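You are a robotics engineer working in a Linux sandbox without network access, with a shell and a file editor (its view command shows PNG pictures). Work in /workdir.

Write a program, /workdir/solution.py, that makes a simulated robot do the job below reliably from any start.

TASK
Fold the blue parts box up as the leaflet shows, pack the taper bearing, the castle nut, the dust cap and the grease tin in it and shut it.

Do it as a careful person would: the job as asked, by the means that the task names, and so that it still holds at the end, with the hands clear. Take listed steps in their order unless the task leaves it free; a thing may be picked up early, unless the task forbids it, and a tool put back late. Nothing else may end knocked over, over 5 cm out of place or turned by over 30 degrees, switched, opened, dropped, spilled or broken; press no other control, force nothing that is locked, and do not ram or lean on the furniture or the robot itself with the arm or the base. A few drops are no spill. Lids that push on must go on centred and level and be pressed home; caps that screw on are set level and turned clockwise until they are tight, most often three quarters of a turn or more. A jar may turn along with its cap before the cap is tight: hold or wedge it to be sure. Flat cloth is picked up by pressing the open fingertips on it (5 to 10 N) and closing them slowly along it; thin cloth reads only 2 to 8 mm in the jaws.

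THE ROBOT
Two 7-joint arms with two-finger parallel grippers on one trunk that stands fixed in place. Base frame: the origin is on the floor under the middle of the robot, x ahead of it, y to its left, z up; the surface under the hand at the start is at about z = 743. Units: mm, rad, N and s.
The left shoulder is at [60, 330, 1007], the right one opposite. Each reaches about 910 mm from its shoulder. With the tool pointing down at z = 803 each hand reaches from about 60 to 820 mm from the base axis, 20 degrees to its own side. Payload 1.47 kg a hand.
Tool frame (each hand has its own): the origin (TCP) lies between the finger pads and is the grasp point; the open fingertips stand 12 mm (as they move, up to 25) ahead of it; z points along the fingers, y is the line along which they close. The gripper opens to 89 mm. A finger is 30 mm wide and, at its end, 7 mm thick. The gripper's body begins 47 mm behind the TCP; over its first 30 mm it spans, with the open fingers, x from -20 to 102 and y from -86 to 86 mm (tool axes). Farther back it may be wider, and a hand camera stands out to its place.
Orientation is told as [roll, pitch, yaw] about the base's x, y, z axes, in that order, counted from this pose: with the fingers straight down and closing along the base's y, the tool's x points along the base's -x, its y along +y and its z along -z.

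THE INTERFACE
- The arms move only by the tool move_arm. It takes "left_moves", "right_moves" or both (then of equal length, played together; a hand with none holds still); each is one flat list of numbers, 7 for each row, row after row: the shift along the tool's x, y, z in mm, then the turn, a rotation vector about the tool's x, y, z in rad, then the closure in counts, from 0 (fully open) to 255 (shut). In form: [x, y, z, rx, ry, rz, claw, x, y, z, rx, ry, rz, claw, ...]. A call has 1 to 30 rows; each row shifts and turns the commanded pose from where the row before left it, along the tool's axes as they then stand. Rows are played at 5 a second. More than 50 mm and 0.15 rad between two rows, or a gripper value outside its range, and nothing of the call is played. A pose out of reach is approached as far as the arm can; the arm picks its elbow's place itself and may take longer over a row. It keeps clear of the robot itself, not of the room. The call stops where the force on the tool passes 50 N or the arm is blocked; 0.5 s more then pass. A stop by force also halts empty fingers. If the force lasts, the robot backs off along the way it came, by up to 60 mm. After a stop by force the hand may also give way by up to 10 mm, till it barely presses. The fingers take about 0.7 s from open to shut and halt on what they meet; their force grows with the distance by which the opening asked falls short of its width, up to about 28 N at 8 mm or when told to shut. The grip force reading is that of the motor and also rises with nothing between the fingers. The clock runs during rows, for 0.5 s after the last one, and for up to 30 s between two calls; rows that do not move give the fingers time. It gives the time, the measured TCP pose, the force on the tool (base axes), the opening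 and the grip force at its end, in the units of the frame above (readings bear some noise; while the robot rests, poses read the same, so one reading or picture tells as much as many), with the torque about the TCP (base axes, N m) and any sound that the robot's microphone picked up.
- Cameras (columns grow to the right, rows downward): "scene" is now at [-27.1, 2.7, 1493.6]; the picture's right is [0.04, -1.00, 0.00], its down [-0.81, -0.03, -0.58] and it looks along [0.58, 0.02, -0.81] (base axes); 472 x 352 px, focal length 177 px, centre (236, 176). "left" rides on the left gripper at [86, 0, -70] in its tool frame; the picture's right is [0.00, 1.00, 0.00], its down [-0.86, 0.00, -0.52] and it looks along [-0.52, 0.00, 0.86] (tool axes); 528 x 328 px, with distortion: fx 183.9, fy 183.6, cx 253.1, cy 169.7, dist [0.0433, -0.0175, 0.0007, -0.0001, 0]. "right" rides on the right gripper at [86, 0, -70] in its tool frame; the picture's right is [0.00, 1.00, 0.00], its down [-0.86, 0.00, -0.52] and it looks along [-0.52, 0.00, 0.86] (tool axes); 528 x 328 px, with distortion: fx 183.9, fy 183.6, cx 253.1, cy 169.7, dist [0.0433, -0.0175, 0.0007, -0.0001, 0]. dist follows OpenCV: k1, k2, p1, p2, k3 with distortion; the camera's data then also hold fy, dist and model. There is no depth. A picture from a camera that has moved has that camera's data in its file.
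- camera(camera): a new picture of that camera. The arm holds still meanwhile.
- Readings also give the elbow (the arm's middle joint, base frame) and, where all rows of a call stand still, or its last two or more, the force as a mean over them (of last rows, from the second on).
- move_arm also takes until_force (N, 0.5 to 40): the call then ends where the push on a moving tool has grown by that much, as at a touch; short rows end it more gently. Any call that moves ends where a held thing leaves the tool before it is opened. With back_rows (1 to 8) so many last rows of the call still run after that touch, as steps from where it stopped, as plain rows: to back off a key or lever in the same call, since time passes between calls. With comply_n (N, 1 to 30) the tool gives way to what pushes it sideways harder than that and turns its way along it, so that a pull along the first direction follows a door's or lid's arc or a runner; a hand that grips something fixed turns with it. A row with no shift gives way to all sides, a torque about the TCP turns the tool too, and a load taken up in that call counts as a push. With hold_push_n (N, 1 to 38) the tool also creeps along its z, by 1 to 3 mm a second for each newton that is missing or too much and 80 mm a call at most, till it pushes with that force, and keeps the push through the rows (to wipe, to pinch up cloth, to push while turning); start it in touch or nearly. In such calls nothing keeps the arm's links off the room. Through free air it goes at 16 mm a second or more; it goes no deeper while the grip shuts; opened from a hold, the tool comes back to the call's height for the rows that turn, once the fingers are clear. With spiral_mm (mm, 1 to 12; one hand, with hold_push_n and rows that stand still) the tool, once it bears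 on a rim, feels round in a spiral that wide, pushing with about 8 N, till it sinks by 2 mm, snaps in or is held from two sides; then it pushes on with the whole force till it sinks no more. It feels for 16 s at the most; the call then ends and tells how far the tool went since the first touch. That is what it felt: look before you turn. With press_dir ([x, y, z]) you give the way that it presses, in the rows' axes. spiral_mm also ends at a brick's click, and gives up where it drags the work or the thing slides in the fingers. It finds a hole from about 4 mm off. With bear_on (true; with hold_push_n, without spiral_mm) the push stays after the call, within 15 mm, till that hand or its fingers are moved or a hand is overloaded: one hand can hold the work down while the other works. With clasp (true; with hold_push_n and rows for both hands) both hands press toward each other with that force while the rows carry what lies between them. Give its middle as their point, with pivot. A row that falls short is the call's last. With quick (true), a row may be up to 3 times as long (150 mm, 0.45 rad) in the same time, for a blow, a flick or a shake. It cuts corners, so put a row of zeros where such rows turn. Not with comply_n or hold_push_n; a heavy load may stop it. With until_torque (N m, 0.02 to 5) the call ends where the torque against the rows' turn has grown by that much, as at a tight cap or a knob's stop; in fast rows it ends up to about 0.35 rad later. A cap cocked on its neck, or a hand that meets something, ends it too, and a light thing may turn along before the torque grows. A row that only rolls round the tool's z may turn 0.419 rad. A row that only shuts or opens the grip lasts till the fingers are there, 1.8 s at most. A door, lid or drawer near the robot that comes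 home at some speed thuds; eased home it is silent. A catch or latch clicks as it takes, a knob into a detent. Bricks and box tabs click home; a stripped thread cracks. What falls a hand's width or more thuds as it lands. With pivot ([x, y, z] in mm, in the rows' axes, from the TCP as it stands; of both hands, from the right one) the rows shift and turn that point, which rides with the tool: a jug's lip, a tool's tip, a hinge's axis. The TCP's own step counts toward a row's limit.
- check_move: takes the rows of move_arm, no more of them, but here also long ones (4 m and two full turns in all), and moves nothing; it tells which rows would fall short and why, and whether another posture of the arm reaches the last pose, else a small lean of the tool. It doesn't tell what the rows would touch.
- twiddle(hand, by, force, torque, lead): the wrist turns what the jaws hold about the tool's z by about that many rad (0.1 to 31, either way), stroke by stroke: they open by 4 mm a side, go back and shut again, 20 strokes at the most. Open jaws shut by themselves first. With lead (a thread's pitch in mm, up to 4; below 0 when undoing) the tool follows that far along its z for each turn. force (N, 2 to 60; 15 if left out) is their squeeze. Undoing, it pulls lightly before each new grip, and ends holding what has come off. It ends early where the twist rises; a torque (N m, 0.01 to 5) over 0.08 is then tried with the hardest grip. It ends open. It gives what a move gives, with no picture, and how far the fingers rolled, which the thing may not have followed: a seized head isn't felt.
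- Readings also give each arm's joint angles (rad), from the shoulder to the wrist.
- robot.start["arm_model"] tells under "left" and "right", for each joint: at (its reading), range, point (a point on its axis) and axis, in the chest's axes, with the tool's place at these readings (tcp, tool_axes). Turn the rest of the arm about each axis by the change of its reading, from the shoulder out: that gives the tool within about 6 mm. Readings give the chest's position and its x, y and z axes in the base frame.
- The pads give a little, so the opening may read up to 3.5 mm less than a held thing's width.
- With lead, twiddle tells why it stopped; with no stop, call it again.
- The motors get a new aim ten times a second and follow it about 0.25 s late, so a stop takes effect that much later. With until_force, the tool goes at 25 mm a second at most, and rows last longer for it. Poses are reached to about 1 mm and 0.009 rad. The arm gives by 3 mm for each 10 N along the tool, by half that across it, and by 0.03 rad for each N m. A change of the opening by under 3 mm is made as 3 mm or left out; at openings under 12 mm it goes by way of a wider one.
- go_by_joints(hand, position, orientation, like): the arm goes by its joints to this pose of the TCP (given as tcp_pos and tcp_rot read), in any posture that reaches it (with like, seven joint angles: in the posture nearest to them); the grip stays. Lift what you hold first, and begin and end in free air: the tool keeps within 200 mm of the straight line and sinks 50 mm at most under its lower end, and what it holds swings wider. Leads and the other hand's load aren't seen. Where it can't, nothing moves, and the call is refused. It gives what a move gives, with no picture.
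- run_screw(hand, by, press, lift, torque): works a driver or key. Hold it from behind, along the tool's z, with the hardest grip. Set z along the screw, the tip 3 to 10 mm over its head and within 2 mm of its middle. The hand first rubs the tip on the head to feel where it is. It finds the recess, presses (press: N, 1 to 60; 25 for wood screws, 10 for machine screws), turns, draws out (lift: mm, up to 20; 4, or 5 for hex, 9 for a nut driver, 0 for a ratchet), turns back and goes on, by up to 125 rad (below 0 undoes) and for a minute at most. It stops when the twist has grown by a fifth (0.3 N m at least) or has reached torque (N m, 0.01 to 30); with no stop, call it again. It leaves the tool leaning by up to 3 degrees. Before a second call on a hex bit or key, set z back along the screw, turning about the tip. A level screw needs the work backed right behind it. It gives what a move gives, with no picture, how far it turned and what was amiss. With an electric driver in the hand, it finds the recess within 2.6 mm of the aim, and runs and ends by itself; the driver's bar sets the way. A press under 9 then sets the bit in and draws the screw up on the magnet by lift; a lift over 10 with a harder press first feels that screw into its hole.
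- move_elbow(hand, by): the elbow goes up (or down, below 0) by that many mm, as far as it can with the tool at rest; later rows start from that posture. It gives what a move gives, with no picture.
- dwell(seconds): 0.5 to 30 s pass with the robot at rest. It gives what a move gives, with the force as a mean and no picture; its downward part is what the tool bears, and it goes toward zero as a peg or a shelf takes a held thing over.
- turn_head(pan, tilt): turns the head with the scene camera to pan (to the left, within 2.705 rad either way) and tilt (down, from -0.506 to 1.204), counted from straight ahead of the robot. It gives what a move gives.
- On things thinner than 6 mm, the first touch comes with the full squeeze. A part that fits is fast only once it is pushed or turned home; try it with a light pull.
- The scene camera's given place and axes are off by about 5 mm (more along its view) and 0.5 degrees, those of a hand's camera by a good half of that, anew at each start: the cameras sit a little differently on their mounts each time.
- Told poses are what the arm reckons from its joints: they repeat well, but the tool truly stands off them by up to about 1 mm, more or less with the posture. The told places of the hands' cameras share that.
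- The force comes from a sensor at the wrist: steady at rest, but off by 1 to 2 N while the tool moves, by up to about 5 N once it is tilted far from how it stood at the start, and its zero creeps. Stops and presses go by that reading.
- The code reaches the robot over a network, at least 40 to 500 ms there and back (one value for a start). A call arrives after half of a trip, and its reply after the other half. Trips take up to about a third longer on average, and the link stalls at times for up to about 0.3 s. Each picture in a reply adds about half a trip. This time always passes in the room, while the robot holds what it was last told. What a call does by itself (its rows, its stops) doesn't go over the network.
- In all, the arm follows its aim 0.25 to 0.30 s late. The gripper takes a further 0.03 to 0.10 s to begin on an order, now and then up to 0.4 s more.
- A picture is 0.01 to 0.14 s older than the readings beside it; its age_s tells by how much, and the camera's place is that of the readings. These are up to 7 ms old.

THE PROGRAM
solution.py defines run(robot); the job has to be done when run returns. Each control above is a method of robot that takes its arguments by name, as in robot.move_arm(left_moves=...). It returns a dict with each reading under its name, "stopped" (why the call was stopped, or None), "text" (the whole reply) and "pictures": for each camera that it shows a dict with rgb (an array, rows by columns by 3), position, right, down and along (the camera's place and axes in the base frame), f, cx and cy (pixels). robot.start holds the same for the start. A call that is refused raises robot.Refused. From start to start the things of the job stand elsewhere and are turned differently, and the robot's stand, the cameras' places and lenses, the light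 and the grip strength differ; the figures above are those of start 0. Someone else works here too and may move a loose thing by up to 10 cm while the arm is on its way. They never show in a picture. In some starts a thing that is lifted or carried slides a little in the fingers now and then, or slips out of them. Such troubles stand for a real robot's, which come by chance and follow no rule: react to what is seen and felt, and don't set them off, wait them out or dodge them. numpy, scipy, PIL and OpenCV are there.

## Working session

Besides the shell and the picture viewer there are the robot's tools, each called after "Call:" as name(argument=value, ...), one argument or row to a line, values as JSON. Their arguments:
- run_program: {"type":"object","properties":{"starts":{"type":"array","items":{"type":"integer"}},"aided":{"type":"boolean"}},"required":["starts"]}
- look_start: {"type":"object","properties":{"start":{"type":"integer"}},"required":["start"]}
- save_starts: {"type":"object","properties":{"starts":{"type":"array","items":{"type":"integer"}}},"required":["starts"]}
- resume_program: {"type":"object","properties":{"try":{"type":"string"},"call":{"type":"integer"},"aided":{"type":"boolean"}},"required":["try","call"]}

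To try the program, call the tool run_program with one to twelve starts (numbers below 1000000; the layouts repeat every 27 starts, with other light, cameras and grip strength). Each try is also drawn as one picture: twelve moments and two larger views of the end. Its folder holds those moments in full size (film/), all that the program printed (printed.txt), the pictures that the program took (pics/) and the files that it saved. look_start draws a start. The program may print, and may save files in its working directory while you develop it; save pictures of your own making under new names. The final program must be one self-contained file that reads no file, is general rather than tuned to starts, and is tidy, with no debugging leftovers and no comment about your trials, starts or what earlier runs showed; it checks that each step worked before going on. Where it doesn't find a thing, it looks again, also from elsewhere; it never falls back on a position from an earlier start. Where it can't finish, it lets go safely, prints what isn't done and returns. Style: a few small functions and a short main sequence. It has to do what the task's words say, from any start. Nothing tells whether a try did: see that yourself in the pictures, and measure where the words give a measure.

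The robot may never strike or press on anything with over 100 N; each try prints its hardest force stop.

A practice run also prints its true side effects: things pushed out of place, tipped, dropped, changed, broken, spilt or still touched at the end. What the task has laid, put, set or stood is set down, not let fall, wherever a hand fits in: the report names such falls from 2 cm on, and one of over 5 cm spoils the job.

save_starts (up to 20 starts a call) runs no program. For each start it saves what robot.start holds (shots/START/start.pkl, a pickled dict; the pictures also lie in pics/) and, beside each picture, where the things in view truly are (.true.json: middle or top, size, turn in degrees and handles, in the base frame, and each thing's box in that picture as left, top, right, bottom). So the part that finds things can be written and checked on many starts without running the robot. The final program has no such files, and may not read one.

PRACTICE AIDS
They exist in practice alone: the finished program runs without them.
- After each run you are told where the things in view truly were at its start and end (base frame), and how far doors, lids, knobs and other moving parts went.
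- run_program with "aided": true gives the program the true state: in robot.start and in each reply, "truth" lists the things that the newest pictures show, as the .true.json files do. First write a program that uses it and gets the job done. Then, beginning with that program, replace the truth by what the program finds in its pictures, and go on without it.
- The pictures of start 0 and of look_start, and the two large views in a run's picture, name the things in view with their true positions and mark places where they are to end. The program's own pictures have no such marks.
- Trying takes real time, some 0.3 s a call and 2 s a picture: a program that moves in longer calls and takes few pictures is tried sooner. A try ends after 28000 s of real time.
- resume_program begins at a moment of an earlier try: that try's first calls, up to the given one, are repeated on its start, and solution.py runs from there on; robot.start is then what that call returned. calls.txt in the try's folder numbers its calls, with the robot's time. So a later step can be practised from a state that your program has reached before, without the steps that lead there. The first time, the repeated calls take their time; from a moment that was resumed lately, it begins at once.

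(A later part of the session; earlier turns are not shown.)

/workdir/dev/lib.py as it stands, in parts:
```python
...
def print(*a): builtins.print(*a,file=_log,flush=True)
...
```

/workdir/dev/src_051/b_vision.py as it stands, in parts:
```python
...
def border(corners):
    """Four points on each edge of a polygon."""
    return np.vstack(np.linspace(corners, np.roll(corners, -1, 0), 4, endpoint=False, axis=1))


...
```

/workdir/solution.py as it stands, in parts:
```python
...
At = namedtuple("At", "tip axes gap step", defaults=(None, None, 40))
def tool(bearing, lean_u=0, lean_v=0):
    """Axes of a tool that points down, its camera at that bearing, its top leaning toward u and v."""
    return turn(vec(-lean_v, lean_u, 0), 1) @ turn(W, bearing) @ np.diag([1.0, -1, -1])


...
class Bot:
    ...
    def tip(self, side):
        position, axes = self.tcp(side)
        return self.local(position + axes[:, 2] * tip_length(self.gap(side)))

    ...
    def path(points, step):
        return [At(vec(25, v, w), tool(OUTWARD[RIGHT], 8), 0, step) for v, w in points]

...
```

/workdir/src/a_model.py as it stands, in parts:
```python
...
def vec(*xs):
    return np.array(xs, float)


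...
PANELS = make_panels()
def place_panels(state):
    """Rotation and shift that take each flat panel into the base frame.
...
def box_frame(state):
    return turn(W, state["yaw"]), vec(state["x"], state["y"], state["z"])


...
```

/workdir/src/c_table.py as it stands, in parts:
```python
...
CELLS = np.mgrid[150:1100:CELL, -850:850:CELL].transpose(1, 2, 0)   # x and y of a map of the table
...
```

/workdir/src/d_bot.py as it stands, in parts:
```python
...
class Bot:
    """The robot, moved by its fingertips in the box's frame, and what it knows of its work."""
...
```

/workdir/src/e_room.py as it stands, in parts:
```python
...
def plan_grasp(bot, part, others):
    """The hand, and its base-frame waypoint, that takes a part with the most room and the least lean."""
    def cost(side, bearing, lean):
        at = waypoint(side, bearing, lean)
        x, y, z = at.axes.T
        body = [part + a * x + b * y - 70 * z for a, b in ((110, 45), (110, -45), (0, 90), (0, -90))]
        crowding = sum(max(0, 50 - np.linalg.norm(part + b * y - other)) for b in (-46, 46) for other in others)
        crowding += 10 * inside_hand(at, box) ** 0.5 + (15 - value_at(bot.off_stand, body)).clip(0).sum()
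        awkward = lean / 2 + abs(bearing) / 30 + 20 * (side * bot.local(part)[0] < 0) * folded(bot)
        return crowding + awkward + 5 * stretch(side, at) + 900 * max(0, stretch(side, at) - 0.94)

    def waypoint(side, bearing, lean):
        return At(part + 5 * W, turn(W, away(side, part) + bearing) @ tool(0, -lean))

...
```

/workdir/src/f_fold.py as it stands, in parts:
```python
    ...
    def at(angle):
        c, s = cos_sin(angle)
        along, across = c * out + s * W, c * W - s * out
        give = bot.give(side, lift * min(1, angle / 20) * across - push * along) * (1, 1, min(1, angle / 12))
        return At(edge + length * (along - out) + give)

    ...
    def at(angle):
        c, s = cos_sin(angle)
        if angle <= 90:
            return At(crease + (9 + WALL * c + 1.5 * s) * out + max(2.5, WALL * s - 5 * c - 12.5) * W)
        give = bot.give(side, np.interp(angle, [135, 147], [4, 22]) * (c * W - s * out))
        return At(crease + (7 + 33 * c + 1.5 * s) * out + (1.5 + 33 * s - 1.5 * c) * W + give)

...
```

```bash
cd /workdir; ls runs/053_start64 runs/053_start64/pics | head -60; grep -v '^fit' runs/053_start64/log.txt | cut -c1-170 | head -150
```

```text
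runs/053_start64:
calls.txt
film
film.png
log.txt
pack.txt
pics
printed.txt
solution.py
views.pkl

runs/053_start64/pics:
359_right.json
359_right.png
364_scene.json
364_scene.png
365_left.json
365_left.png
366_right.json
366_right.png
368_left.json
368_left.png
380_left.json
380_left.png
381_right.json
381_right.png
382_left.json
382_left.png
383_right.json
383_right.png
389_scene.json
389_scene.png
390_left.json
390_left.png
391_right.json
391_right.png
393_left.json
393_left.png
405_left.json
405_left.png
406_right.json
406_right.png
407_left.json
407_left.png
408_right.json
408_right.png
413_scene.json
413_scene.png
414_left.json
414_left.png
415_right.json
415_right.png
417_left.json
417_left.png
422_scene.json
422_scene.png
423_left.json
423_left.png
424_right.json
424_right.png
STEP pack call 311 t 680.1 cpu 1
 .312 681s survey:593 l [-190.4  -27.6  199.6] F[0. 0. 0.] g88.7 IW=92 LBE=87 LFE=90 LLW=97 LS=91 RBE=86 RFE=90 RLW=95 RS=90 WT=87
 .313 684s survey:594 l [-499.   -84.9  291.6] F[ 0.  0. -0.] g88.7 BW=44 FW=89 LF=49
 .314 685s survey:593 r [189.8 -26.7 200.4] F[ 1. -0. -1.] g88.7 
 .315 686s survey:594 r [438.7 -23.  291.7] F[ 0. -0. -1.] g88.7 
parts [ 642. -291.]tin5 [ 539. -288.]cap1 [518. 265.]nut4 [394. 200.]ing1
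 .319 694s pick_up:720 l [-227.5 -103.6   95.9] F[ 0.  0. -0.] g88.7 
parts [394. 201.]ing3
 .321 696s pick_up:726 l [-229.  -103.8   36.9] F[0. 0. 0.] g75.6 
 .322 698s pick_up:727 l [-228.8 -104.3    4.6] F[0. 0. 0.] g75.6 
 .323 700s pick_up:729 l [-229.2 -104.5    6.8] F[ 0.  0. -1.] g51.1 
 .324 701s pick_up:730 l [-229.2 -104.    34.4] F[ 0.  0. -2.] g51.1 
 .325 704s spy:1434 l [-180.5   -0.3   33.9] F[-0.  0. -1.] g51.1 
 .326 706s spy:1434 l [-180.4   -0.1    2.4] F[ 0.  0. -1.] g51.1 
 .327 709s spy:1433 l [-79.9  24.9  56.8] F[ 0.  0. -1.] g51.1 
 .328 711s spy:1433 l [-79.8  24.9  55.3] F[0. 0. 0.] g60.8 
 .329 712s spy:1433 l [-79.7  25.6  64.4] F[0. 0. 0.] g0.0 
 .330 714s put_in:1220 l [-130.2  -20.   130.2] F[0. 0. 0.] g0.0 
 .331 717s free_places:1197 l [-70.2 -10.1 170.4] F[0. 0. 0.] g88.7 r [ 69.  -10.  170.5] F[ 1. -0. -1.] g88.7 
 .336 719s survey:593 l [-70.1 -10.5 199.9] F[ 0.  0. -0.] g88.7 
 .337 721s survey:594 l [-501.3  -86.4  291.9] F[0. 0. 0.] g88.7 
 .338 722s survey:593 r [ 69.7 -10.7 200.5] F[ 1. -1. -1.] g88.7 
 .339 725s survey:594 r [437.5 -23.3 290.8] F[ 0. -1. -1.] g88.7 
parts [518. 266.]nut4 [ 642. -292.]tin4 [ 539. -288.]cap1
 .343 732s pick_up:720 l [-301.6   17.1   95. ] F[ 0. -0. -0.] g88.7 
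parts [521. 265.]nut1
 .345 733s pick_up:726 l [-301.9   18.9   37. ] F[0. 0. 0.] g75.6 
 .346 736s pick_up:727 l [-301.9   19.     4.3] F[0. 0. 0.] g75.6 
 .347 737s pick_up:729 l [-302.1   19.1    4.5] F[ 0.  0. -0.] g34.0 
 .348 738s pick_up:730 l [-301.4   18.4   31.9] F[ 0.  0. -1.] g34.0 
 .349 740s spy:1434 l [-180.6   -0.1   31.9] F[-0.  0. -1.] g34.0 
 .350 743s spy:1434 l [-179.7    0.1    3.7] F[-0.  0.  0.] g34.0 
 .351 746s spy:1433 l [-112.8   -9.6   55.9] F[ 0.  0. -1.] g34.0 
 .352 747s spy:1433 l [-113.6   -9.9   55.4] F[ 0.  0. -0.] g60.0 
 .353 748s spy:1433 l [-112.8   -9.8   66. ] F[ 0.  0. -0.] g0.0 
 .354 750s put_in:1220 l [-130.1  -20.5  129.8] F[ 0. -0. -0.] g0.0 
 .355 754s free_places:1197 l [-70.7  -9.3 169.5] F[ 0.  0. -0.] g88.7 r [ 70.   -9.2 170.2] F[ 1. -0. -1.] g88.7 
 .360 756s survey:593 l [-70.4  -9.8 200. ] F[ 0.  0. -0.] g88.7 
 .361 759s survey:594 l [-498.6  -84.5  291.6] F[ 0. -0. -0.] g88.7 
 .362 760s survey:593 r [ 70.2 -10.1 200.6] F[ 0. -0. -1.] g88.7 
 .363 762s survey:594 r [439.  -23.8 292.1] F[ 1. -1. -1.] g88.7 
parts [ 642. -293.]tin5 [ 539. -287.]cap1 [476.  87.]nut3
 .367 771s pick_up:720 l [-119.8  -29.5   93.5] F[0. 0. 0.] g88.7 
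parts
 .369 773s survey:593 l [-120.3  -30.3  201.1] F[ 0.  0. -0.] g88.7 
 .370 775s survey:594 l [-501.7  -86.9  291.7] F[-0.  0.  0.] g88.7 
 .371 776s survey:593 r [437.9 -22.9 290.9] F[-0. -1. -1.] g88.7 
 .372 776s survey:594 r [437.9 -22.9 290.8] F[ 0. -1. -1.] g88.7 
parts [ 642. -293.]tin4 [ 538. -287.]cap2 [476.  88.]nut3
 .376 785s pick_up:720 l [-120.1  -30.1   93.7] F[0. 0. 0.] g88.7 
parts
 .378 787s survey:593 l [-120.4  -29.9  200.8] F[0. 0. 0.] g88.7 
 .379 789s survey:594 l [-501.1  -86.3  291.3] F[ 1.  0. -0.] g88.7 
 .380 790s survey:593 r [437.8 -22.7 290.9] F[ 1. -0. -1.] g88.7 
 .381 791s survey:594 r [437.8 -22.6 290.9] F[ 1. -0. -1.] g88.7 
parts [ 642. -293.]tin5 [ 539. -286.]cap2 [476.  87.]nut2
 .385 800s pick_up:720 l [-120.7  -22.5   94.8] F[0. 0. 0.] g88.7 
parts
 .387 803s survey:593 l [-120.4  -22.5  200.7] F[ 0.  0. -0.] g88.7 
 .388 805s survey:594 l [-499.4  -86.3  291.5] F[0. 0. 0.] g88.7 
 .389 806s survey:593 r [437.2 -22.4 291.1] F[ 0. -0. -1.] g88.7 
 .390 807s survey:594 r [437.2 -22.4 291.1] F[ 0.  0. -1.] g88.7 
parts [ 539. -288.]cap1 [ 642. -292.]tin4 [477.  88.]nut3
 .394 815s pick_up:720 l [-118.   -29.4   94.6] F[ 1. -0. -0.] g88.7 
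parts
 .396 818s survey:593 l [-121.1  -29.7  199.5] F[1. 0. 0.] g88.7 
 .397 820s survey:594 l [-499.3  -84.5  291.1] F[0. 0. 0.] g88.7 
 .398 821s survey:593 r [437.8 -22.  291.1] F[ 1. -0. -1.] g88.7 
 .399 822s survey:594 r [437.8 -22.  291.1] F[ 1. -0. -1.] g88.7 
parts [ 642. -293.]tin4 [ 539. -288.]cap1 [476.  88.]nut3
 .403 830s pick_up:720 l [-118.4  -28.9   94.3] F[ 0. -0.  0.] g88.7 
parts
 .405 833s survey:593 l [-120.4  -28.9  199.9] F[ 1.  0. -0.] g88.7 
 .406 836s survey:594 l [-499.6  -86.2  291.4] F[ 0.  0. -0.] g88.7 
 .407 837s survey:593 r [437.5 -21.9 291.2] F[ 0. -1. -1.] g88.7 
 .408 838s survey:594 r [437.5 -21.9 291.2] F[ 0. -1. -1.] g88.7 
parts [ 642. -293.]tin5 [ 539. -288.]cap1 [475.  87.]nut2
 .412 847s pick_up:720 l [-121.   -24.2   95.1] F[ 1. -0.  0.] g88.7 
parts
 .414 849s survey:593 l [-121.   -24.2  200.3] F[ 0.  0. -0.] g88.7 
 .415 850s survey:594 l [-501.8  -87.5  291.7] F[ 0. -0.  0.] g88.7 
 .416 851s survey:593 r [438.  -22.2 291.4] F[ 0. -0. -1.] g88.7 
 .417 852s survey:594 r [438.  -22.2 291.4] F[ 0. -0. -1.] g88.7 
parts [ 539. -288.]cap1 [ 643. -292.]tin5 [476.  87.]nut2
 .421 861s pick_up:720 l [-120.5  -28.7   93.6] F[1. 0. 0.] g88.7 
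parts
 .423 863s survey:593 l [-120.6  -29.2  200.2] F[ 0.  0. -0.] g88.7 
 .424 865s survey:594 l [-498.9  -85.3  291.2] F[ 0.  0. -0.] g88.7 
 .425 866s survey:593 r [437.6 -22.1 291.3] F[ 0. -0. -1.] g88.7 
 .426 867s survey:594 r [437.6 -22.1 291.3] F[ 0.  0. -1.] g88.7 
parts [ 539. -288.]cap1 [ 642. -292.]tin4 [476.  87.]nut2
 .430 875s pick_up:720 l [-118.   -29.    94.1] F[0. 1. 0.] g88.7 
parts [471.  88.]nut5
 .432 877s pick_up:726 l [-120.5  -16.5   39.5] F[ 1.  0. -0.] g76.4 
 .433 880s pick_up:727 l [-120.3  -15.6   16. ] F[-0. -0.  2.] g76.4 
 .434 883s survey:593 l [-121.3  -16.1  199.7] F[ 1.  0. -0.] g87.6 
 .435 884s survey:594 l [-501.   -86.2  290.7] F[ 0.  0. -0.] g87.6 
 .436 885s survey:593 r [437.8 -22.1 291.4] F[ 0. -0. -1.] g88.7 
 .437 886s survey:594 r [437.8 -22.1 291.3] F[ 0. -0. -1.] g88.7 
parts [ 642. -293.]tin4 [ 539. -287.]cap1 [476.  87.]nut3
 .441 895s pick_up:720 l [-120.1  -29.4   93.2] F[ 1. -0. -0.] g87.6 
parts
 .443 897s survey:593 l [-120.2  -29.3  200. ] F[1. 0. 0.] g87.6 
 .444 899s survey:594 l [-501.4  -85.9  290.7] F[ 0.  0. -0.] g87.6 
 .445 900s survey:593 r [437.6 -22.3 291.4] F[ 0. -0. -1.] g88.7 
 .446 900s survey:594 r [437.6 -22.3 291.3] F[ 0. -0. -1.] g88.7 
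parts [ 539. -287.]cap1 [ 642. -292.]tin4 [476.  87.]nut2
 .450 909s pick_up:720 l [-119.   -29.7   93.6] F[1. 0. 0.] g87.6 
parts
 .452 911s survey:593 l [-120.   -30.1  199.6] F[ 0.  0. -0.] g87.6 
 .453 913s survey:594 l [-501.   -85.4  290.8] F[ 1.  0. -0.] g87.6 
 .454 914s survey:593 r [437.7 -22.3 291.3] F[ 1. -0. -1.] g88.7 
 .455 915s survey:594 r [437.7 -22.3 291.2] F[ 0. -0. -1.] g88.7 
parts [ 642. -292.]tin4 [ 539. -288.]cap1 [476.  87.]nut2
 .459 923s pick_up:720 l [-119.5  -29.5   93.4] F[1. 0. 0.] g87.6 
parts
 .461 925s survey:593 l [-119.9  -29.2  199.6] F[ 1. -0. -0.] g87.6 
 .462 928s survey:594 l [-499.1  -85.   290.9] F[ 0.  0. -0.] g87.6 
 .463 929s survey:593 r [437.6 -22.  291.2] F[ 0. -0. -1.] g88.7 
 .464 930s survey:594 r [437.6 -22.  291.2] F[ 0. -0. -1.] g88.7 
parts [ 642. -291.]tin5 [ 539. -288.]cap1 [477.  87.]nut3
 .468 939s pick_up:720 l [-120.3  -29.8   93.7] F[ 1.  0. -0.] g87.6 
parts
FAILED Failed('could not get all the parts into the box') ['pack:1238']
 .473 942s draw_out:1088 l [-120.4  -39.6  153.3] F[ 1. -0.  0.] g87.6 
 .474 944s let_go:1336 l [-119.5  -40.5  230.7] F[0. 0. 0.] g87.6 
 .475 946s draw_out:1088 r [445.9 -22.1 350.6] F[ 0.  0. -1.] g88.7 
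 .476 947s let_go:1336 r [445.7 -21.9 350.8] F[ 0.  0. -1.] g88.7 
END 476 947.1
```

View /workdir/runs/053_start64/film.png

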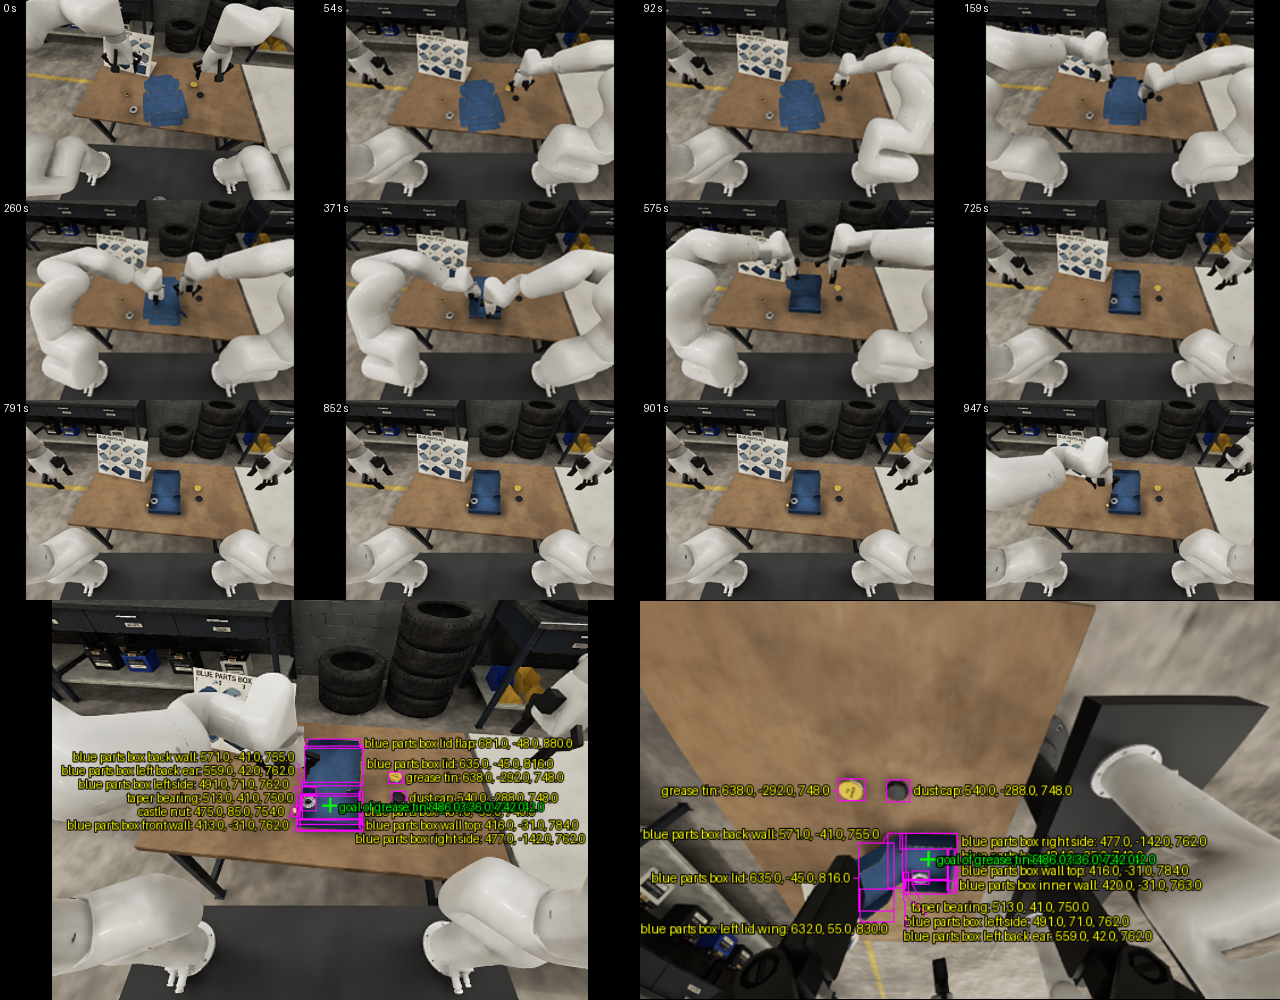

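```bash
cd /workdir; python3 -c "
import cv2,numpy as np
a=[cv2.imread('runs/053_start64/pics/'+n) for n in ('368_left.png','393_left.png')]
cv2.imwrite('dev/m.png',cv2.resize(np.vstack(a),None,fx=1.6,fy=1.6,interpolation=cv2.INTER_CUBIC))"; cat dev/t11.py; python3 dev/t11.py 2>&1 | tail -40
```

```text
import sys,re,json
__name__='lib'
exec(open('/workdir/dev/V').read())
for d in [d for b in sys.argv[1:] for d in sorted(glob.glob(f'/workdir/runs/{b}*'))]:
    r=os.path.basename(d); s=int(r.split('start')[1])
    try: f=open(d+'/views.pkl','rb'); T=pickle.load(f)[4]
    except Exception: continue
    ref={}
    for j in glob.glob(f'/workdir/shots/{s%27}/pics/*.true.json'):
        x=json.load(open(j)); x=x if isinstance(x,list) else x.get('things',x)
        for t in x: ref[t['name'].replace('blue parts box','').strip()]=t
    L=open(d+'/log.txt').read()
    print(r,{k or 'box':round(np.linalg.norm(np.array(T[k]['centre'][:2])-ref[k]['centre'][:2])) for k in('','taper bearing','castle nut','dust cap','grease tin') if k in T and k in ref and np.linalg.norm(np.array(T[k]['centre'][:2])-ref[k]['centre'][:2])>3},'misses',len(re.findall(r'pick_up.* g0\.\d',L))//2,'unseen',len(re.findall(r'^parts$',L,re.M)),'clicks',L.count('click'),'slips',len(re.findall(r'(park|put_in|pick_up|set_down) stopped.*left the tool',L)))
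```

View /workdir/dev/m.png

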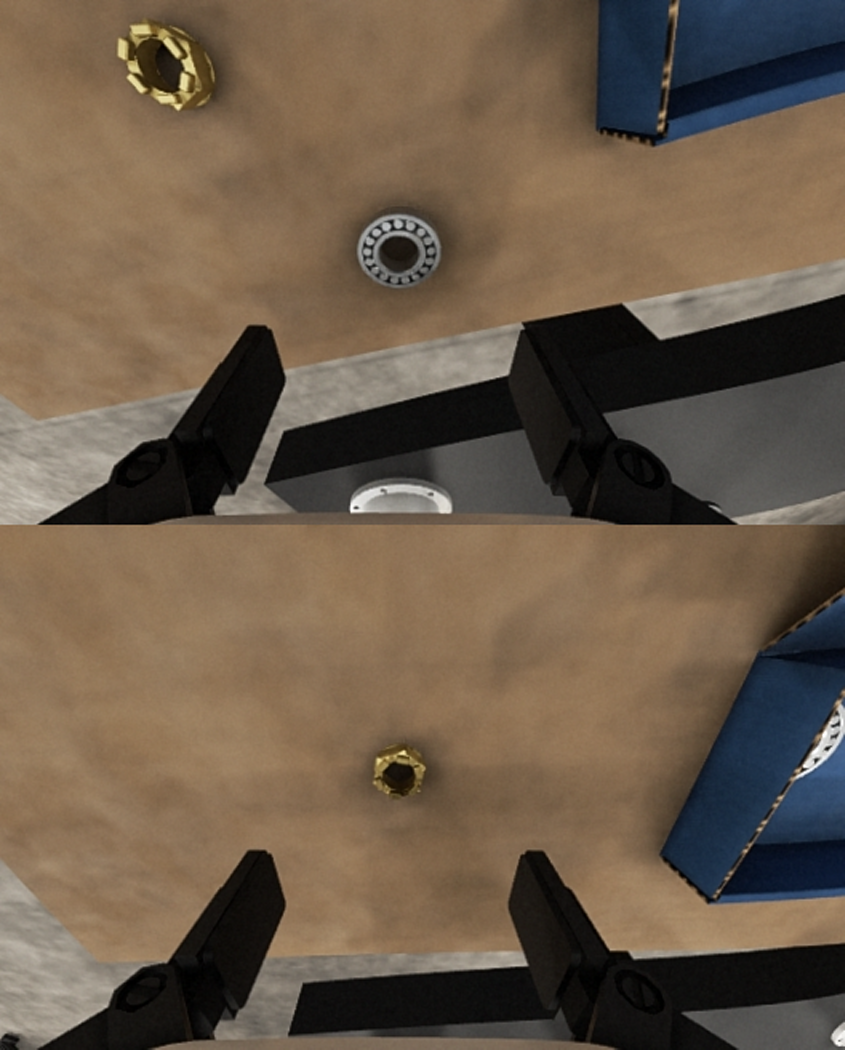

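```bash
cd /workdir; python3 -c "
import cv2,numpy as np
a=[cv2.imread('runs/053_start64/pics/'+n) for n in ('417_left.png','435_left.png')]
cv2.imwrite('dev/m.png',cv2.resize(np.vstack(a),None,fx=1.5,fy=1.5,interpolation=cv2.INTER_CUBIC))"; python3 dev/t11.py 048 049 050 051 052 2>&1 | tail -40; grep -h -B3 -A3 -E '(park|put_in|pick_up) stopped.*left the tool' runs/0{48,49,50,51,52}*/log.txt | cut -c1-150 | head -70
```

```text
048_start28 {} misses 0 unseen 0 clicks 2 slips 1
048_start30 {} misses 0 unseen 0 clicks 2 slips 0
048_start34 {} misses 0 unseen 0 clicks 2 slips 0
048_start35 {} misses 0 unseen 0 clicks 2 slips 0
048_start39 {} misses 0 unseen 0 clicks 2 slips 0
048_start40 {} misses 0 unseen 0 clicks 2 slips 0
048_start41 {} misses 0 unseen 0 clicks 2 slips 0
048_start47 {} misses 1 unseen 0 clicks 2 slips 0
049_start27 {} misses 0 unseen 0 clicks 2 slips 0
049_start33 {} misses 1 unseen 0 clicks 2 slips 0
049_start36 {} misses 0 unseen 0 clicks 2 slips 0
049_start38 {} misses 0 unseen 0 clicks 2 slips 1
049_start42 {} misses 0 unseen 0 clicks 2 slips 0
049_start43 {} misses 0 unseen 0 clicks 2 slips 1
049_start44 {} misses 1 unseen 0 clicks 2 slips 0
049_start45 {} misses 1 unseen 0 clicks 0 slips 0
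050_start45 {} misses 0 unseen 0 clicks 2 slips 0
050_start46 {} misses 0 unseen 0 clicks 2 slips 0
050_start48 {} misses 0 unseen 0 clicks 2 slips 0
050_start49 {} misses 1 unseen 0 clicks 2 slips 0
050_start50 {} misses 0 unseen 0 clicks 2 slips 0
050_start51 {} misses 0 unseen 0 clicks 2 slips 0
050_start53 {} misses 0 unseen 0 clicks 2 slips 0
051_start52 {} misses 0 unseen 0 clicks 2 slips 0
051_start56 {} misses 1 unseen 0 clicks 2 slips 1
051_start58 {} misses 1 unseen 0 clicks 2 slips 0
051_start59 {} misses 0 unseen 0 clicks 2 slips 0
051_start61 {} misses 1 unseen 0 clicks 2 slips 0
051_start64 {} misses 0 unseen 0 clicks 2 slips 0
051_start66 {} misses 0 unseen 0 clicks 2 slips 0
051_start67 {} misses 1 unseen 0 clicks 2 slips 0
052_start55 {} misses 1 unseen 0 clicks 2 slips 0
052_start57 {} misses 1 unseen 0 clicks 2 slips 0
052_start62 {} misses 1 unseen 0 clicks 2 slips 1
052_start74 {} misses 1 unseen 0 clicks 2 slips 0
 .68 117s pick_up:700 r [252.7 154.9   6.5] F[-0.  0. -0.] g49.7 
 .69 119s pick_up:701 r [252.6 155.1  30.8] F[ 0.  0. -1.] g49.7 
 .70 121s park:725 r [368.5 104.4  28.7] F[-0.  0. -0.] g0.0 
   >> 70 park stopped in row 7 (right hand): the held thing left the tool; the commanded pose is now the measured one
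 .71 123s park:725 r [501.4  46.   28.8] F[ 0.  0. -0.] g0.0 
 .72 126s set_down:712 r [502.2  46.7   5.3] F[-0.  0. -0.] g0.0 
 .73 129s set_down:714 r [501.1  45.2  69.3] F[-0.  0. -0.] g38.9 
--
 .63 128s pick_up:700 r [273.8  91.7   5.9] F[-0.  0. -1.] g50.3 
 .64 130s pick_up:701 r [273.8  92.3  31.2] F[ 0.  0. -1.] g50.3 
 .65 132s park:725 r [356.8  16.8  29.1] F[-0. -0. -0.] g0.0 
   >> 65 park stopped in row 6 (right hand): the held thing left the tool; the commanded pose is now the measured one
 .66 134s set_down:712 r [357.   17.   13.3] F[ 0. -0.  0.] g0.0 
 .67 137s set_down:714 r [356.9  16.   70.4] F[ 0. -0. -0.] g38.8 
 .68 138s survey:570 l [-405.9  -12.1  295.9] F[0. 0. 0.] g88.7 
--
 .399 888s pick_up:701 r [430.8 218.5  31.1] F[-0. -0. -1.] g49.6 
 .400 890s put_in:1155 r [430.7 218.4  64.4] F[-0. -0. -1.] g49.6 
 .401 891s put_in:1156 r [431.3  71.5  61.9] F[-0. -0. -1.] g0.0 
   >> 401 put_in stopped in row 7 (right hand): the held thing left the tool; the commanded pose is now the measured one
 .402 896s put_in:1156 r [ 45.6 -25.7  62.3] F[ 0. -0. -1.] g0.0 
 .403 898s put_in:1162 r [130.1 -20.6 130.1] F[-0. -0. -0.] g0.0 
 .404 902s pack:1174 l [-70.4  -9.4 168.6] F[0. 0. 1.] g88.7 r [ 70.8  -9.9 170.2] F[-0. -0. -1.] g88.7 
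--
 .65 115s pick_up:704 l [-202.5  -77.5    6.9] F[ 0. -1. -0.] g50.4 
 .66 117s pick_up:705 l [-202.5  -76.8   34.4] F[ 0. -0. -2.] g50.4 
 .67 119s park:732 l [-186.1 -190.1   32.6] F[-0.  0. -0.] g0.0 
   >> 67 park stopped in row 7 (left hand): the held thing left the tool; the commanded pose is now the measured one
 .68 122s lower_part:715 l [-186.7 -190.2    0.5] F[-0.  0.  1.] g0.0 
 .69 125s release_part:721 l [-186.6 -190.    65.4] F[ 0. -0. -0.] g38.7 
 .70 127s survey:573 l [-187.  -189.7  200.6] F[-0. -0. -0.] g88.9 
--
 .420 876s pick_up:725 r [307.4 136.6   5.7] F[-0. -0.  0.] g50.2 
 .421 878s pick_up:726 r [307.6 137.3  34. ] F[-0. -0.  0.] g50.2 
 .422 880s put_in:1199 r [308.1   4.6  31.3] F[ 0. -0.  0.] g0.0 
   >> 422 put_in stopped in row 6 (right hand): the held thing left the tool; the commanded pose is now the measured one
 .423 883s put_in:1199 r [45.4 18.6 57.8] F[ 0. -0.  0.] g0.0 
 .424 885s put_in:1208 r [129.8 -20.5 129.6] F[ 0. -0.  0.] g0.0 
 .425 888s pack:1221 l [-69.9 -11.6 169.1] F[-0.  1.  0.] g88.5 r [ 70.1  -9.4 170.1] F[-0. -0.  0.] g88.9 
```

View /workdir/dev/m.png

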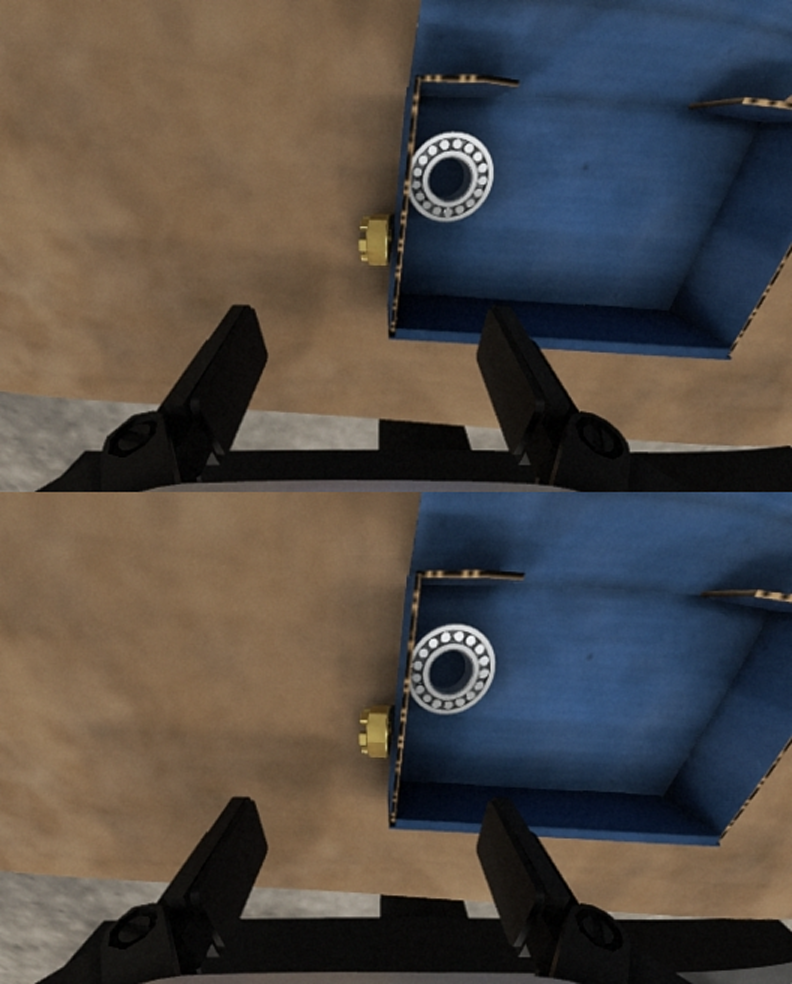

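```bash
cd /workdir; cp -r src dev/src_053; cat src/*.py > /tmp/old.py
dev/P <<'EOF'
@@ e
def inside_hand(at, points):
...
    return np.sum((abs(y) < np.interp(z, [-60, 0], [98, 55])) & (x > -35) & (x < np.where(z < -45, 125, 25)))
==>
def inside_hand(at, points):
    """How deep these points lie in the room that the open hand needs on its way to a waypoint."""
    x, y, z = ((points - at.tip) @ at.axes).T
    depths = [np.interp(z, [-60, 0], [98, 55]) - abs(y), 35 + x, np.where(z < -45, 125, 25) - x]
    return np.min(depths, 0).max(initial=0)
@@ e
        crowding += 10 * inside_hand(at, box) ** 0.5 + 
==>
        crowding += 3 * inside_hand(at, box) + 
EOF
cat src/*.py > /tmp/new.py; grep -n "inside_hand" /tmp/new.py
cat > dev/t18.py <<'EOF'
import numpy as np,types
from collections import defaultdict
M=[]
for f in('old','new'):
    m=types.ModuleType(f); exec(open(f'/tmp/{f}.py').read(),m.__dict__); M.append(m)
def plan(m,u,v):
    b=m.Bot.__new__(m.Bot); b.state=defaultdict(float,x=485,y=-30,z=740,yaw=-93,front=90,rim=90,inner=90,back=43,tuck=49)
    for s in(-1,1): b.state.update({('side',s):90,('ear',s,1):86,('ear',s,-1):90,('wing',s):95})
    b.off_stand=np.full(m.CELLS.shape[:2],300.)
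    R,t=m.box_frame(b.state); s,at=m.plan_grasp(b,R@m.vec(u,v,0)+t,[]); a=R.T@at.axes
    pl=M[1].place_panels(b.state)
    box=np.vstack([m.border(m.border([(p,q,0) for p,q in o]))@pl[n][0].T+pl[n][1] for n,(_,_,_,o) in m.PANELS.items()])
    return f"{'LR'[s>0]}{np.degrees(np.arctan2(a[1,0],a[0,0])):4.0f}/{np.degrees(np.arccos(-a[2,2].clip(-1,1))):2.0f}/{M[1].inside_hand(at,box):2.0f}"
for u in(-128,-140,-160,-190,-240,128,160):
    print(u,' | '.join(' '.join(plan(m,u,v) for m in M) for v in(-90,-20,50,130,200)))
EOF
python3 dev/t18.py
```

```text
688:def inside_hand(at, points):
702:        crowding += 3 * inside_hand(at, box) + (15 - value_at(bot.off_stand, body)).clip(0).sum()
-128 L  44/ 0/ 0 L  44/ 0/ 0 | L  94/ 5/29 L   4/ 0/ 8 | L  67/30/36 L 172/ 0/21 | L  10/40/56 L 175/ 0/17 | L 162/ 0/11 L 177/ 0/11
-140 L  61/ 0/ 0 L  61/ 0/ 0 | L   5/ 0/ 0 L   5/ 0/ 0 | L  23/40/12 R-180/ 0/ 3 | L 176/ 0/ 4 L 176/ 0/ 4 | L 163/ 0/ 0 L 163/ 0/ 0
-160 L  63/ 0/ 0 L  63/ 0/ 0 | L   7/ 0/ 0 L   7/ 0/ 0 | L 175/ 0/ 0 L 175/ 0/ 0 | L 178/ 0/ 0 L 178/ 0/ 0 | L 135/ 0/ 0 L 135/ 0/ 0
-190 L  67/ 0/ 0 L  67/ 0/ 0 | L  56/ 0/ 0 L  56/ 0/ 0 | L 133/ 0/ 0 L 133/ 0/ 0 | L 151/ 0/ 0 L 151/ 0/ 0 | L 122/ 0/ 0 L 122/ 0/ 0
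-240 L  75/ 0/ 0 L  75/ 0/ 0 | L  77/ 0/ 0 L  77/ 0/ 0 | L  79/ 0/ 0 L  79/ 0/ 0 | L  80/ 0/ 0 L  80/ 0/ 0 | L  81/ 0/ 0 L  81/ 0/ 0
128 R 136/ 0/ 0 R 121/ 0/ 0 | R  87/ 5/29 R 177/ 0/ 8 | R 113/30/35 R   8/ 0/21 | R 170/40/56 R   5/ 0/17 | R  33/ 0/14 R   3/ 0/11
160 R 117/ 0/ 0 R 117/ 0/ 0 | R 173/ 0/ 0 R 173/ 0/ 0 | R   4/ 0/ 0 R   4/ 0/ 0 | R   2/ 0/ 0 R   2/ 0/ 0 | R  45/ 0/ 0 R  45/ 0/ 0
```

```bash
cd /workdir; sed -i 's/abs(bearing) \/ 30 + 20 \* (side/abs(bearing) \/ 30 + 200 * (side/' src/e_room.py; cat src/*.py > /tmp/new.py; python3 dev/t18.py | head -3
cat > dev/inject.py <<'EOF'

# ---- fault injection (dev only)
_pi=put_in; _drops=[(-80,25),(-129,-10,6),None,(62,4)]
def put_in(bot,side,place):
    d=_drops.pop(0) if _drops else None
    if d is None: return _pi(bot,side,place)
    go=bot.go
    def spy(s,*path,**k):
        if len(path)==3 and path[0].step==20:
            h=path[0].tip[2]; bot.go=go
            if len(d)==3:
                go(s,At(path[0].tip,tool(10)),At(vec(d[0],d[1],60),tool(2)),At(vec(*d),step=8)); go(s,*[At(vec(*d),gap=60)]*3); return go(s,At(vec(d[0],d[1],80)),At(vec(d[0],d[1],90),gap=0))
            go(s,path[0],path[1],At(vec(*d,h),step=20)); go(s,*[At(vec(*d,h),gap=60)]*3); return go(s,At(vec(*d,h+10),gap=0))
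        return go(s,*path,**k)
    bot.go=spy; r=_pi(bot,side,place); del bot.go; return r
EOF
dev/B pack shut_lid runs/051_start64; cat dev/inject.py >> solution.py
```

```text
-128 L  44/ 0/ 0 L  44/ 0/ 0 | L  94/ 5/29 L   4/ 0/ 8 | L  67/30/36 L 172/ 0/21 | L  10/40/56 L 175/ 0/17 | L 162/ 0/11 L 177/ 0/11
-140 L  61/ 0/ 0 L  61/ 0/ 0 | L   5/ 0/ 0 L   5/ 0/ 0 | L  23/40/12 L 173/ 0/10 | L 176/ 0/ 4 L 176/ 0/ 4 | L 163/ 0/ 0 L 163/ 0/ 0
-160 L  63/ 0/ 0 L  63/ 0/ 0 | L   7/ 0/ 0 L   7/ 0/ 0 | L 175/ 0/ 0 L 175/ 0/ 0 | L 178/ 0/ 0 L 178/ 0/ 0 | L 135/ 0/ 0 L 135/ 0/ 0Traceback (most recent call last):
  File "/workdir/dev/B", line 8, in <module>
    first,last=a[:2]; call,saved=open(f'/workdir/runs/{a[2]}/{first}.txt').read().split(); print('resume',a[2],call)
                                 ~~~~^^^^^^^^^^^^^^^^^^^^^^^^^^^^^^^^^^^^^
FileNotFoundError: [Errno 2] No such file or directory: '/workdir/runs/runs/051_start64/pack.txt'
```

```bash
cd /workdir; dev/B pack shut_lid 051_start64; cat dev/inject.py >> solution.py; grep -c "fault injection" solution.py
```

```text
resume 051_start64 311
1423 lines
1
```

Call:
resume_program(
  try="051_start64",
  call=311,
  aided=true,
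)

```text
start 64: the program ran to its end; ended at 1102 s after 230 calls; force stops 0; side effects: kit bearing was dropped, not set down; taper bearing was let fall 5 cm into its place; picture: runs/054_start64/film.png
truly, at the start (base frame, mm): blue parts box middle [457.0, -6.0, 740.0], turned -82.0 degrees; taper bearing middle [395.0, 199.0, 747.0], turned 149.0 degrees; blue parts box inside top [459.0, -6.0, 742.0], turned -82.0 degrees; castle nut middle [522.0, 265.0, 748.0], turned -80.0 degrees; dust cap middle [546.0, -264.0, 748.0], turned 8.0 degrees; grease tin middle [637.0, -224.0, 748.0], turned 71.0 degrees; blue parts box right front ear middle [381.0, -147.0, 740.0], turned to -0.0 degrees (shut 90.0, open 0.0); blue parts box right side middle [476.0, -133.0, 740.0], turned to 0.0 degrees (shut 90.0, open 0.0); blue parts box left side middle [438.0, 121.0, 740.0], turned to 0.0 degrees (shut 90.0, open 0.0); blue parts box left front ear middle [344.0, 107.0, 740.0], turned to -0.0 degrees (shut 90.0, open 0.0); blue parts box left back ear middle [530.0, 134.0, 740.0], turned to 0.0 degrees (shut 90.0, open 0.0); blue parts box right back ear middle [567.0, -119.0, 740.0], turned to 0.0 degrees (shut 90.0, open 0.0); blue parts box front wall middle [365.0, -20.0, 740.0], turned to -0.0 degrees (shut 90.0, open 0.0); blue parts box wall top middle [340.0, -23.0, 740.0], turned to -0.0 degrees (shut 90.0, open 0.0); blue parts box inner wall middle [316.0, -27.0, 740.0], turned to 0.0 degrees (shut 90.0, open 0.0); blue parts box left lid wing middle [622.0, 138.0, 740.0], turned to 0.0 degrees (shut 90.0, open 0.0)
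truly, at the end (base frame, mm): blue parts box middle [462.0, -33.0, 740.0], turned -94.0 degrees; blue parts box left lid wing middle [472.0, 66.0, 781.0], turned to 96.2 degrees (shut 90.0, open 0.0); blue parts box right lid wing middle [458.0, -134.0, 781.0], turned to 94.5 degrees (shut 90.0, open 0.0); blue parts box left side middle [469.0, 73.0, 762.0], turned to 90.5 degrees (shut 90.0, open 0.0); blue parts box right side middle [455.0, -139.0, 762.0], turned to 90.3 degrees (shut 90.0, open 0.0); blue parts box lid middle [471.0, -34.0, 796.0], turned to 82.9 degrees (shut 90.0, open 0.0); blue parts box lid flap middle [403.0, -29.0, 792.0], turned to 90.7 degrees (shut 90.0, open 0.0); blue parts box wall top middle [393.0, -29.0, 784.0], turned to 87.4 degrees (shut 90.0, open 0.0); blue parts box inner wall middle [397.0, -29.0, 763.0], turned to 91.6 degrees (shut 90.0, open 0.0); blue parts box front wall middle [390.0, -29.0, 762.0], turned to 89.3 degrees (shut 90.0, open 0.0); blue parts box back wall middle [535.0, -38.0, 762.0], turned to 85.9 degrees (shut 90.0, open 0.0)
truly, parts that move: blue parts box right front ear turns from 90 (shut) to 0 (open) degrees: -0 at the start, -0 to 89.5 on the way, 89.5 at the end; blue parts box right side turns from 90 (shut) to 0 (open) degrees: 0 at the start, 0 to 90.4 on the way, 90.3 at the end; blue parts box left side turns from 90 (shut) to 0 (open) degrees: 0 at the start, 0 to 90.7 on the way, 90.5 at the end; blue parts box left front ear turns from 90 (shut) to 0 (open) degrees: -0 at the start, -0 to -0 on the way, -0 at the end; blue parts box left back ear turns from 90 (shut) to 0 (open) degrees: 0 at the start, 0 to 90 on the way, 89.3 at the end; blue parts box right back ear turns from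 90 (shut) to 0 (open) degrees: 0 at the start, 0 to 89.3 on the way, 89.3 at the end; blue parts box front wall turns from 90 (shut) to 0 (open) degrees: -0 at the start, -0 to 89.3 on the way, 89.3 at the end; blue parts box wall top turns from 90 (shut) to 0 (open) degrees: -0 at the start, -0 to 87.4 on the way, 87.4 at the end
Stopped: could not shut lid. Not done: shut lid
```

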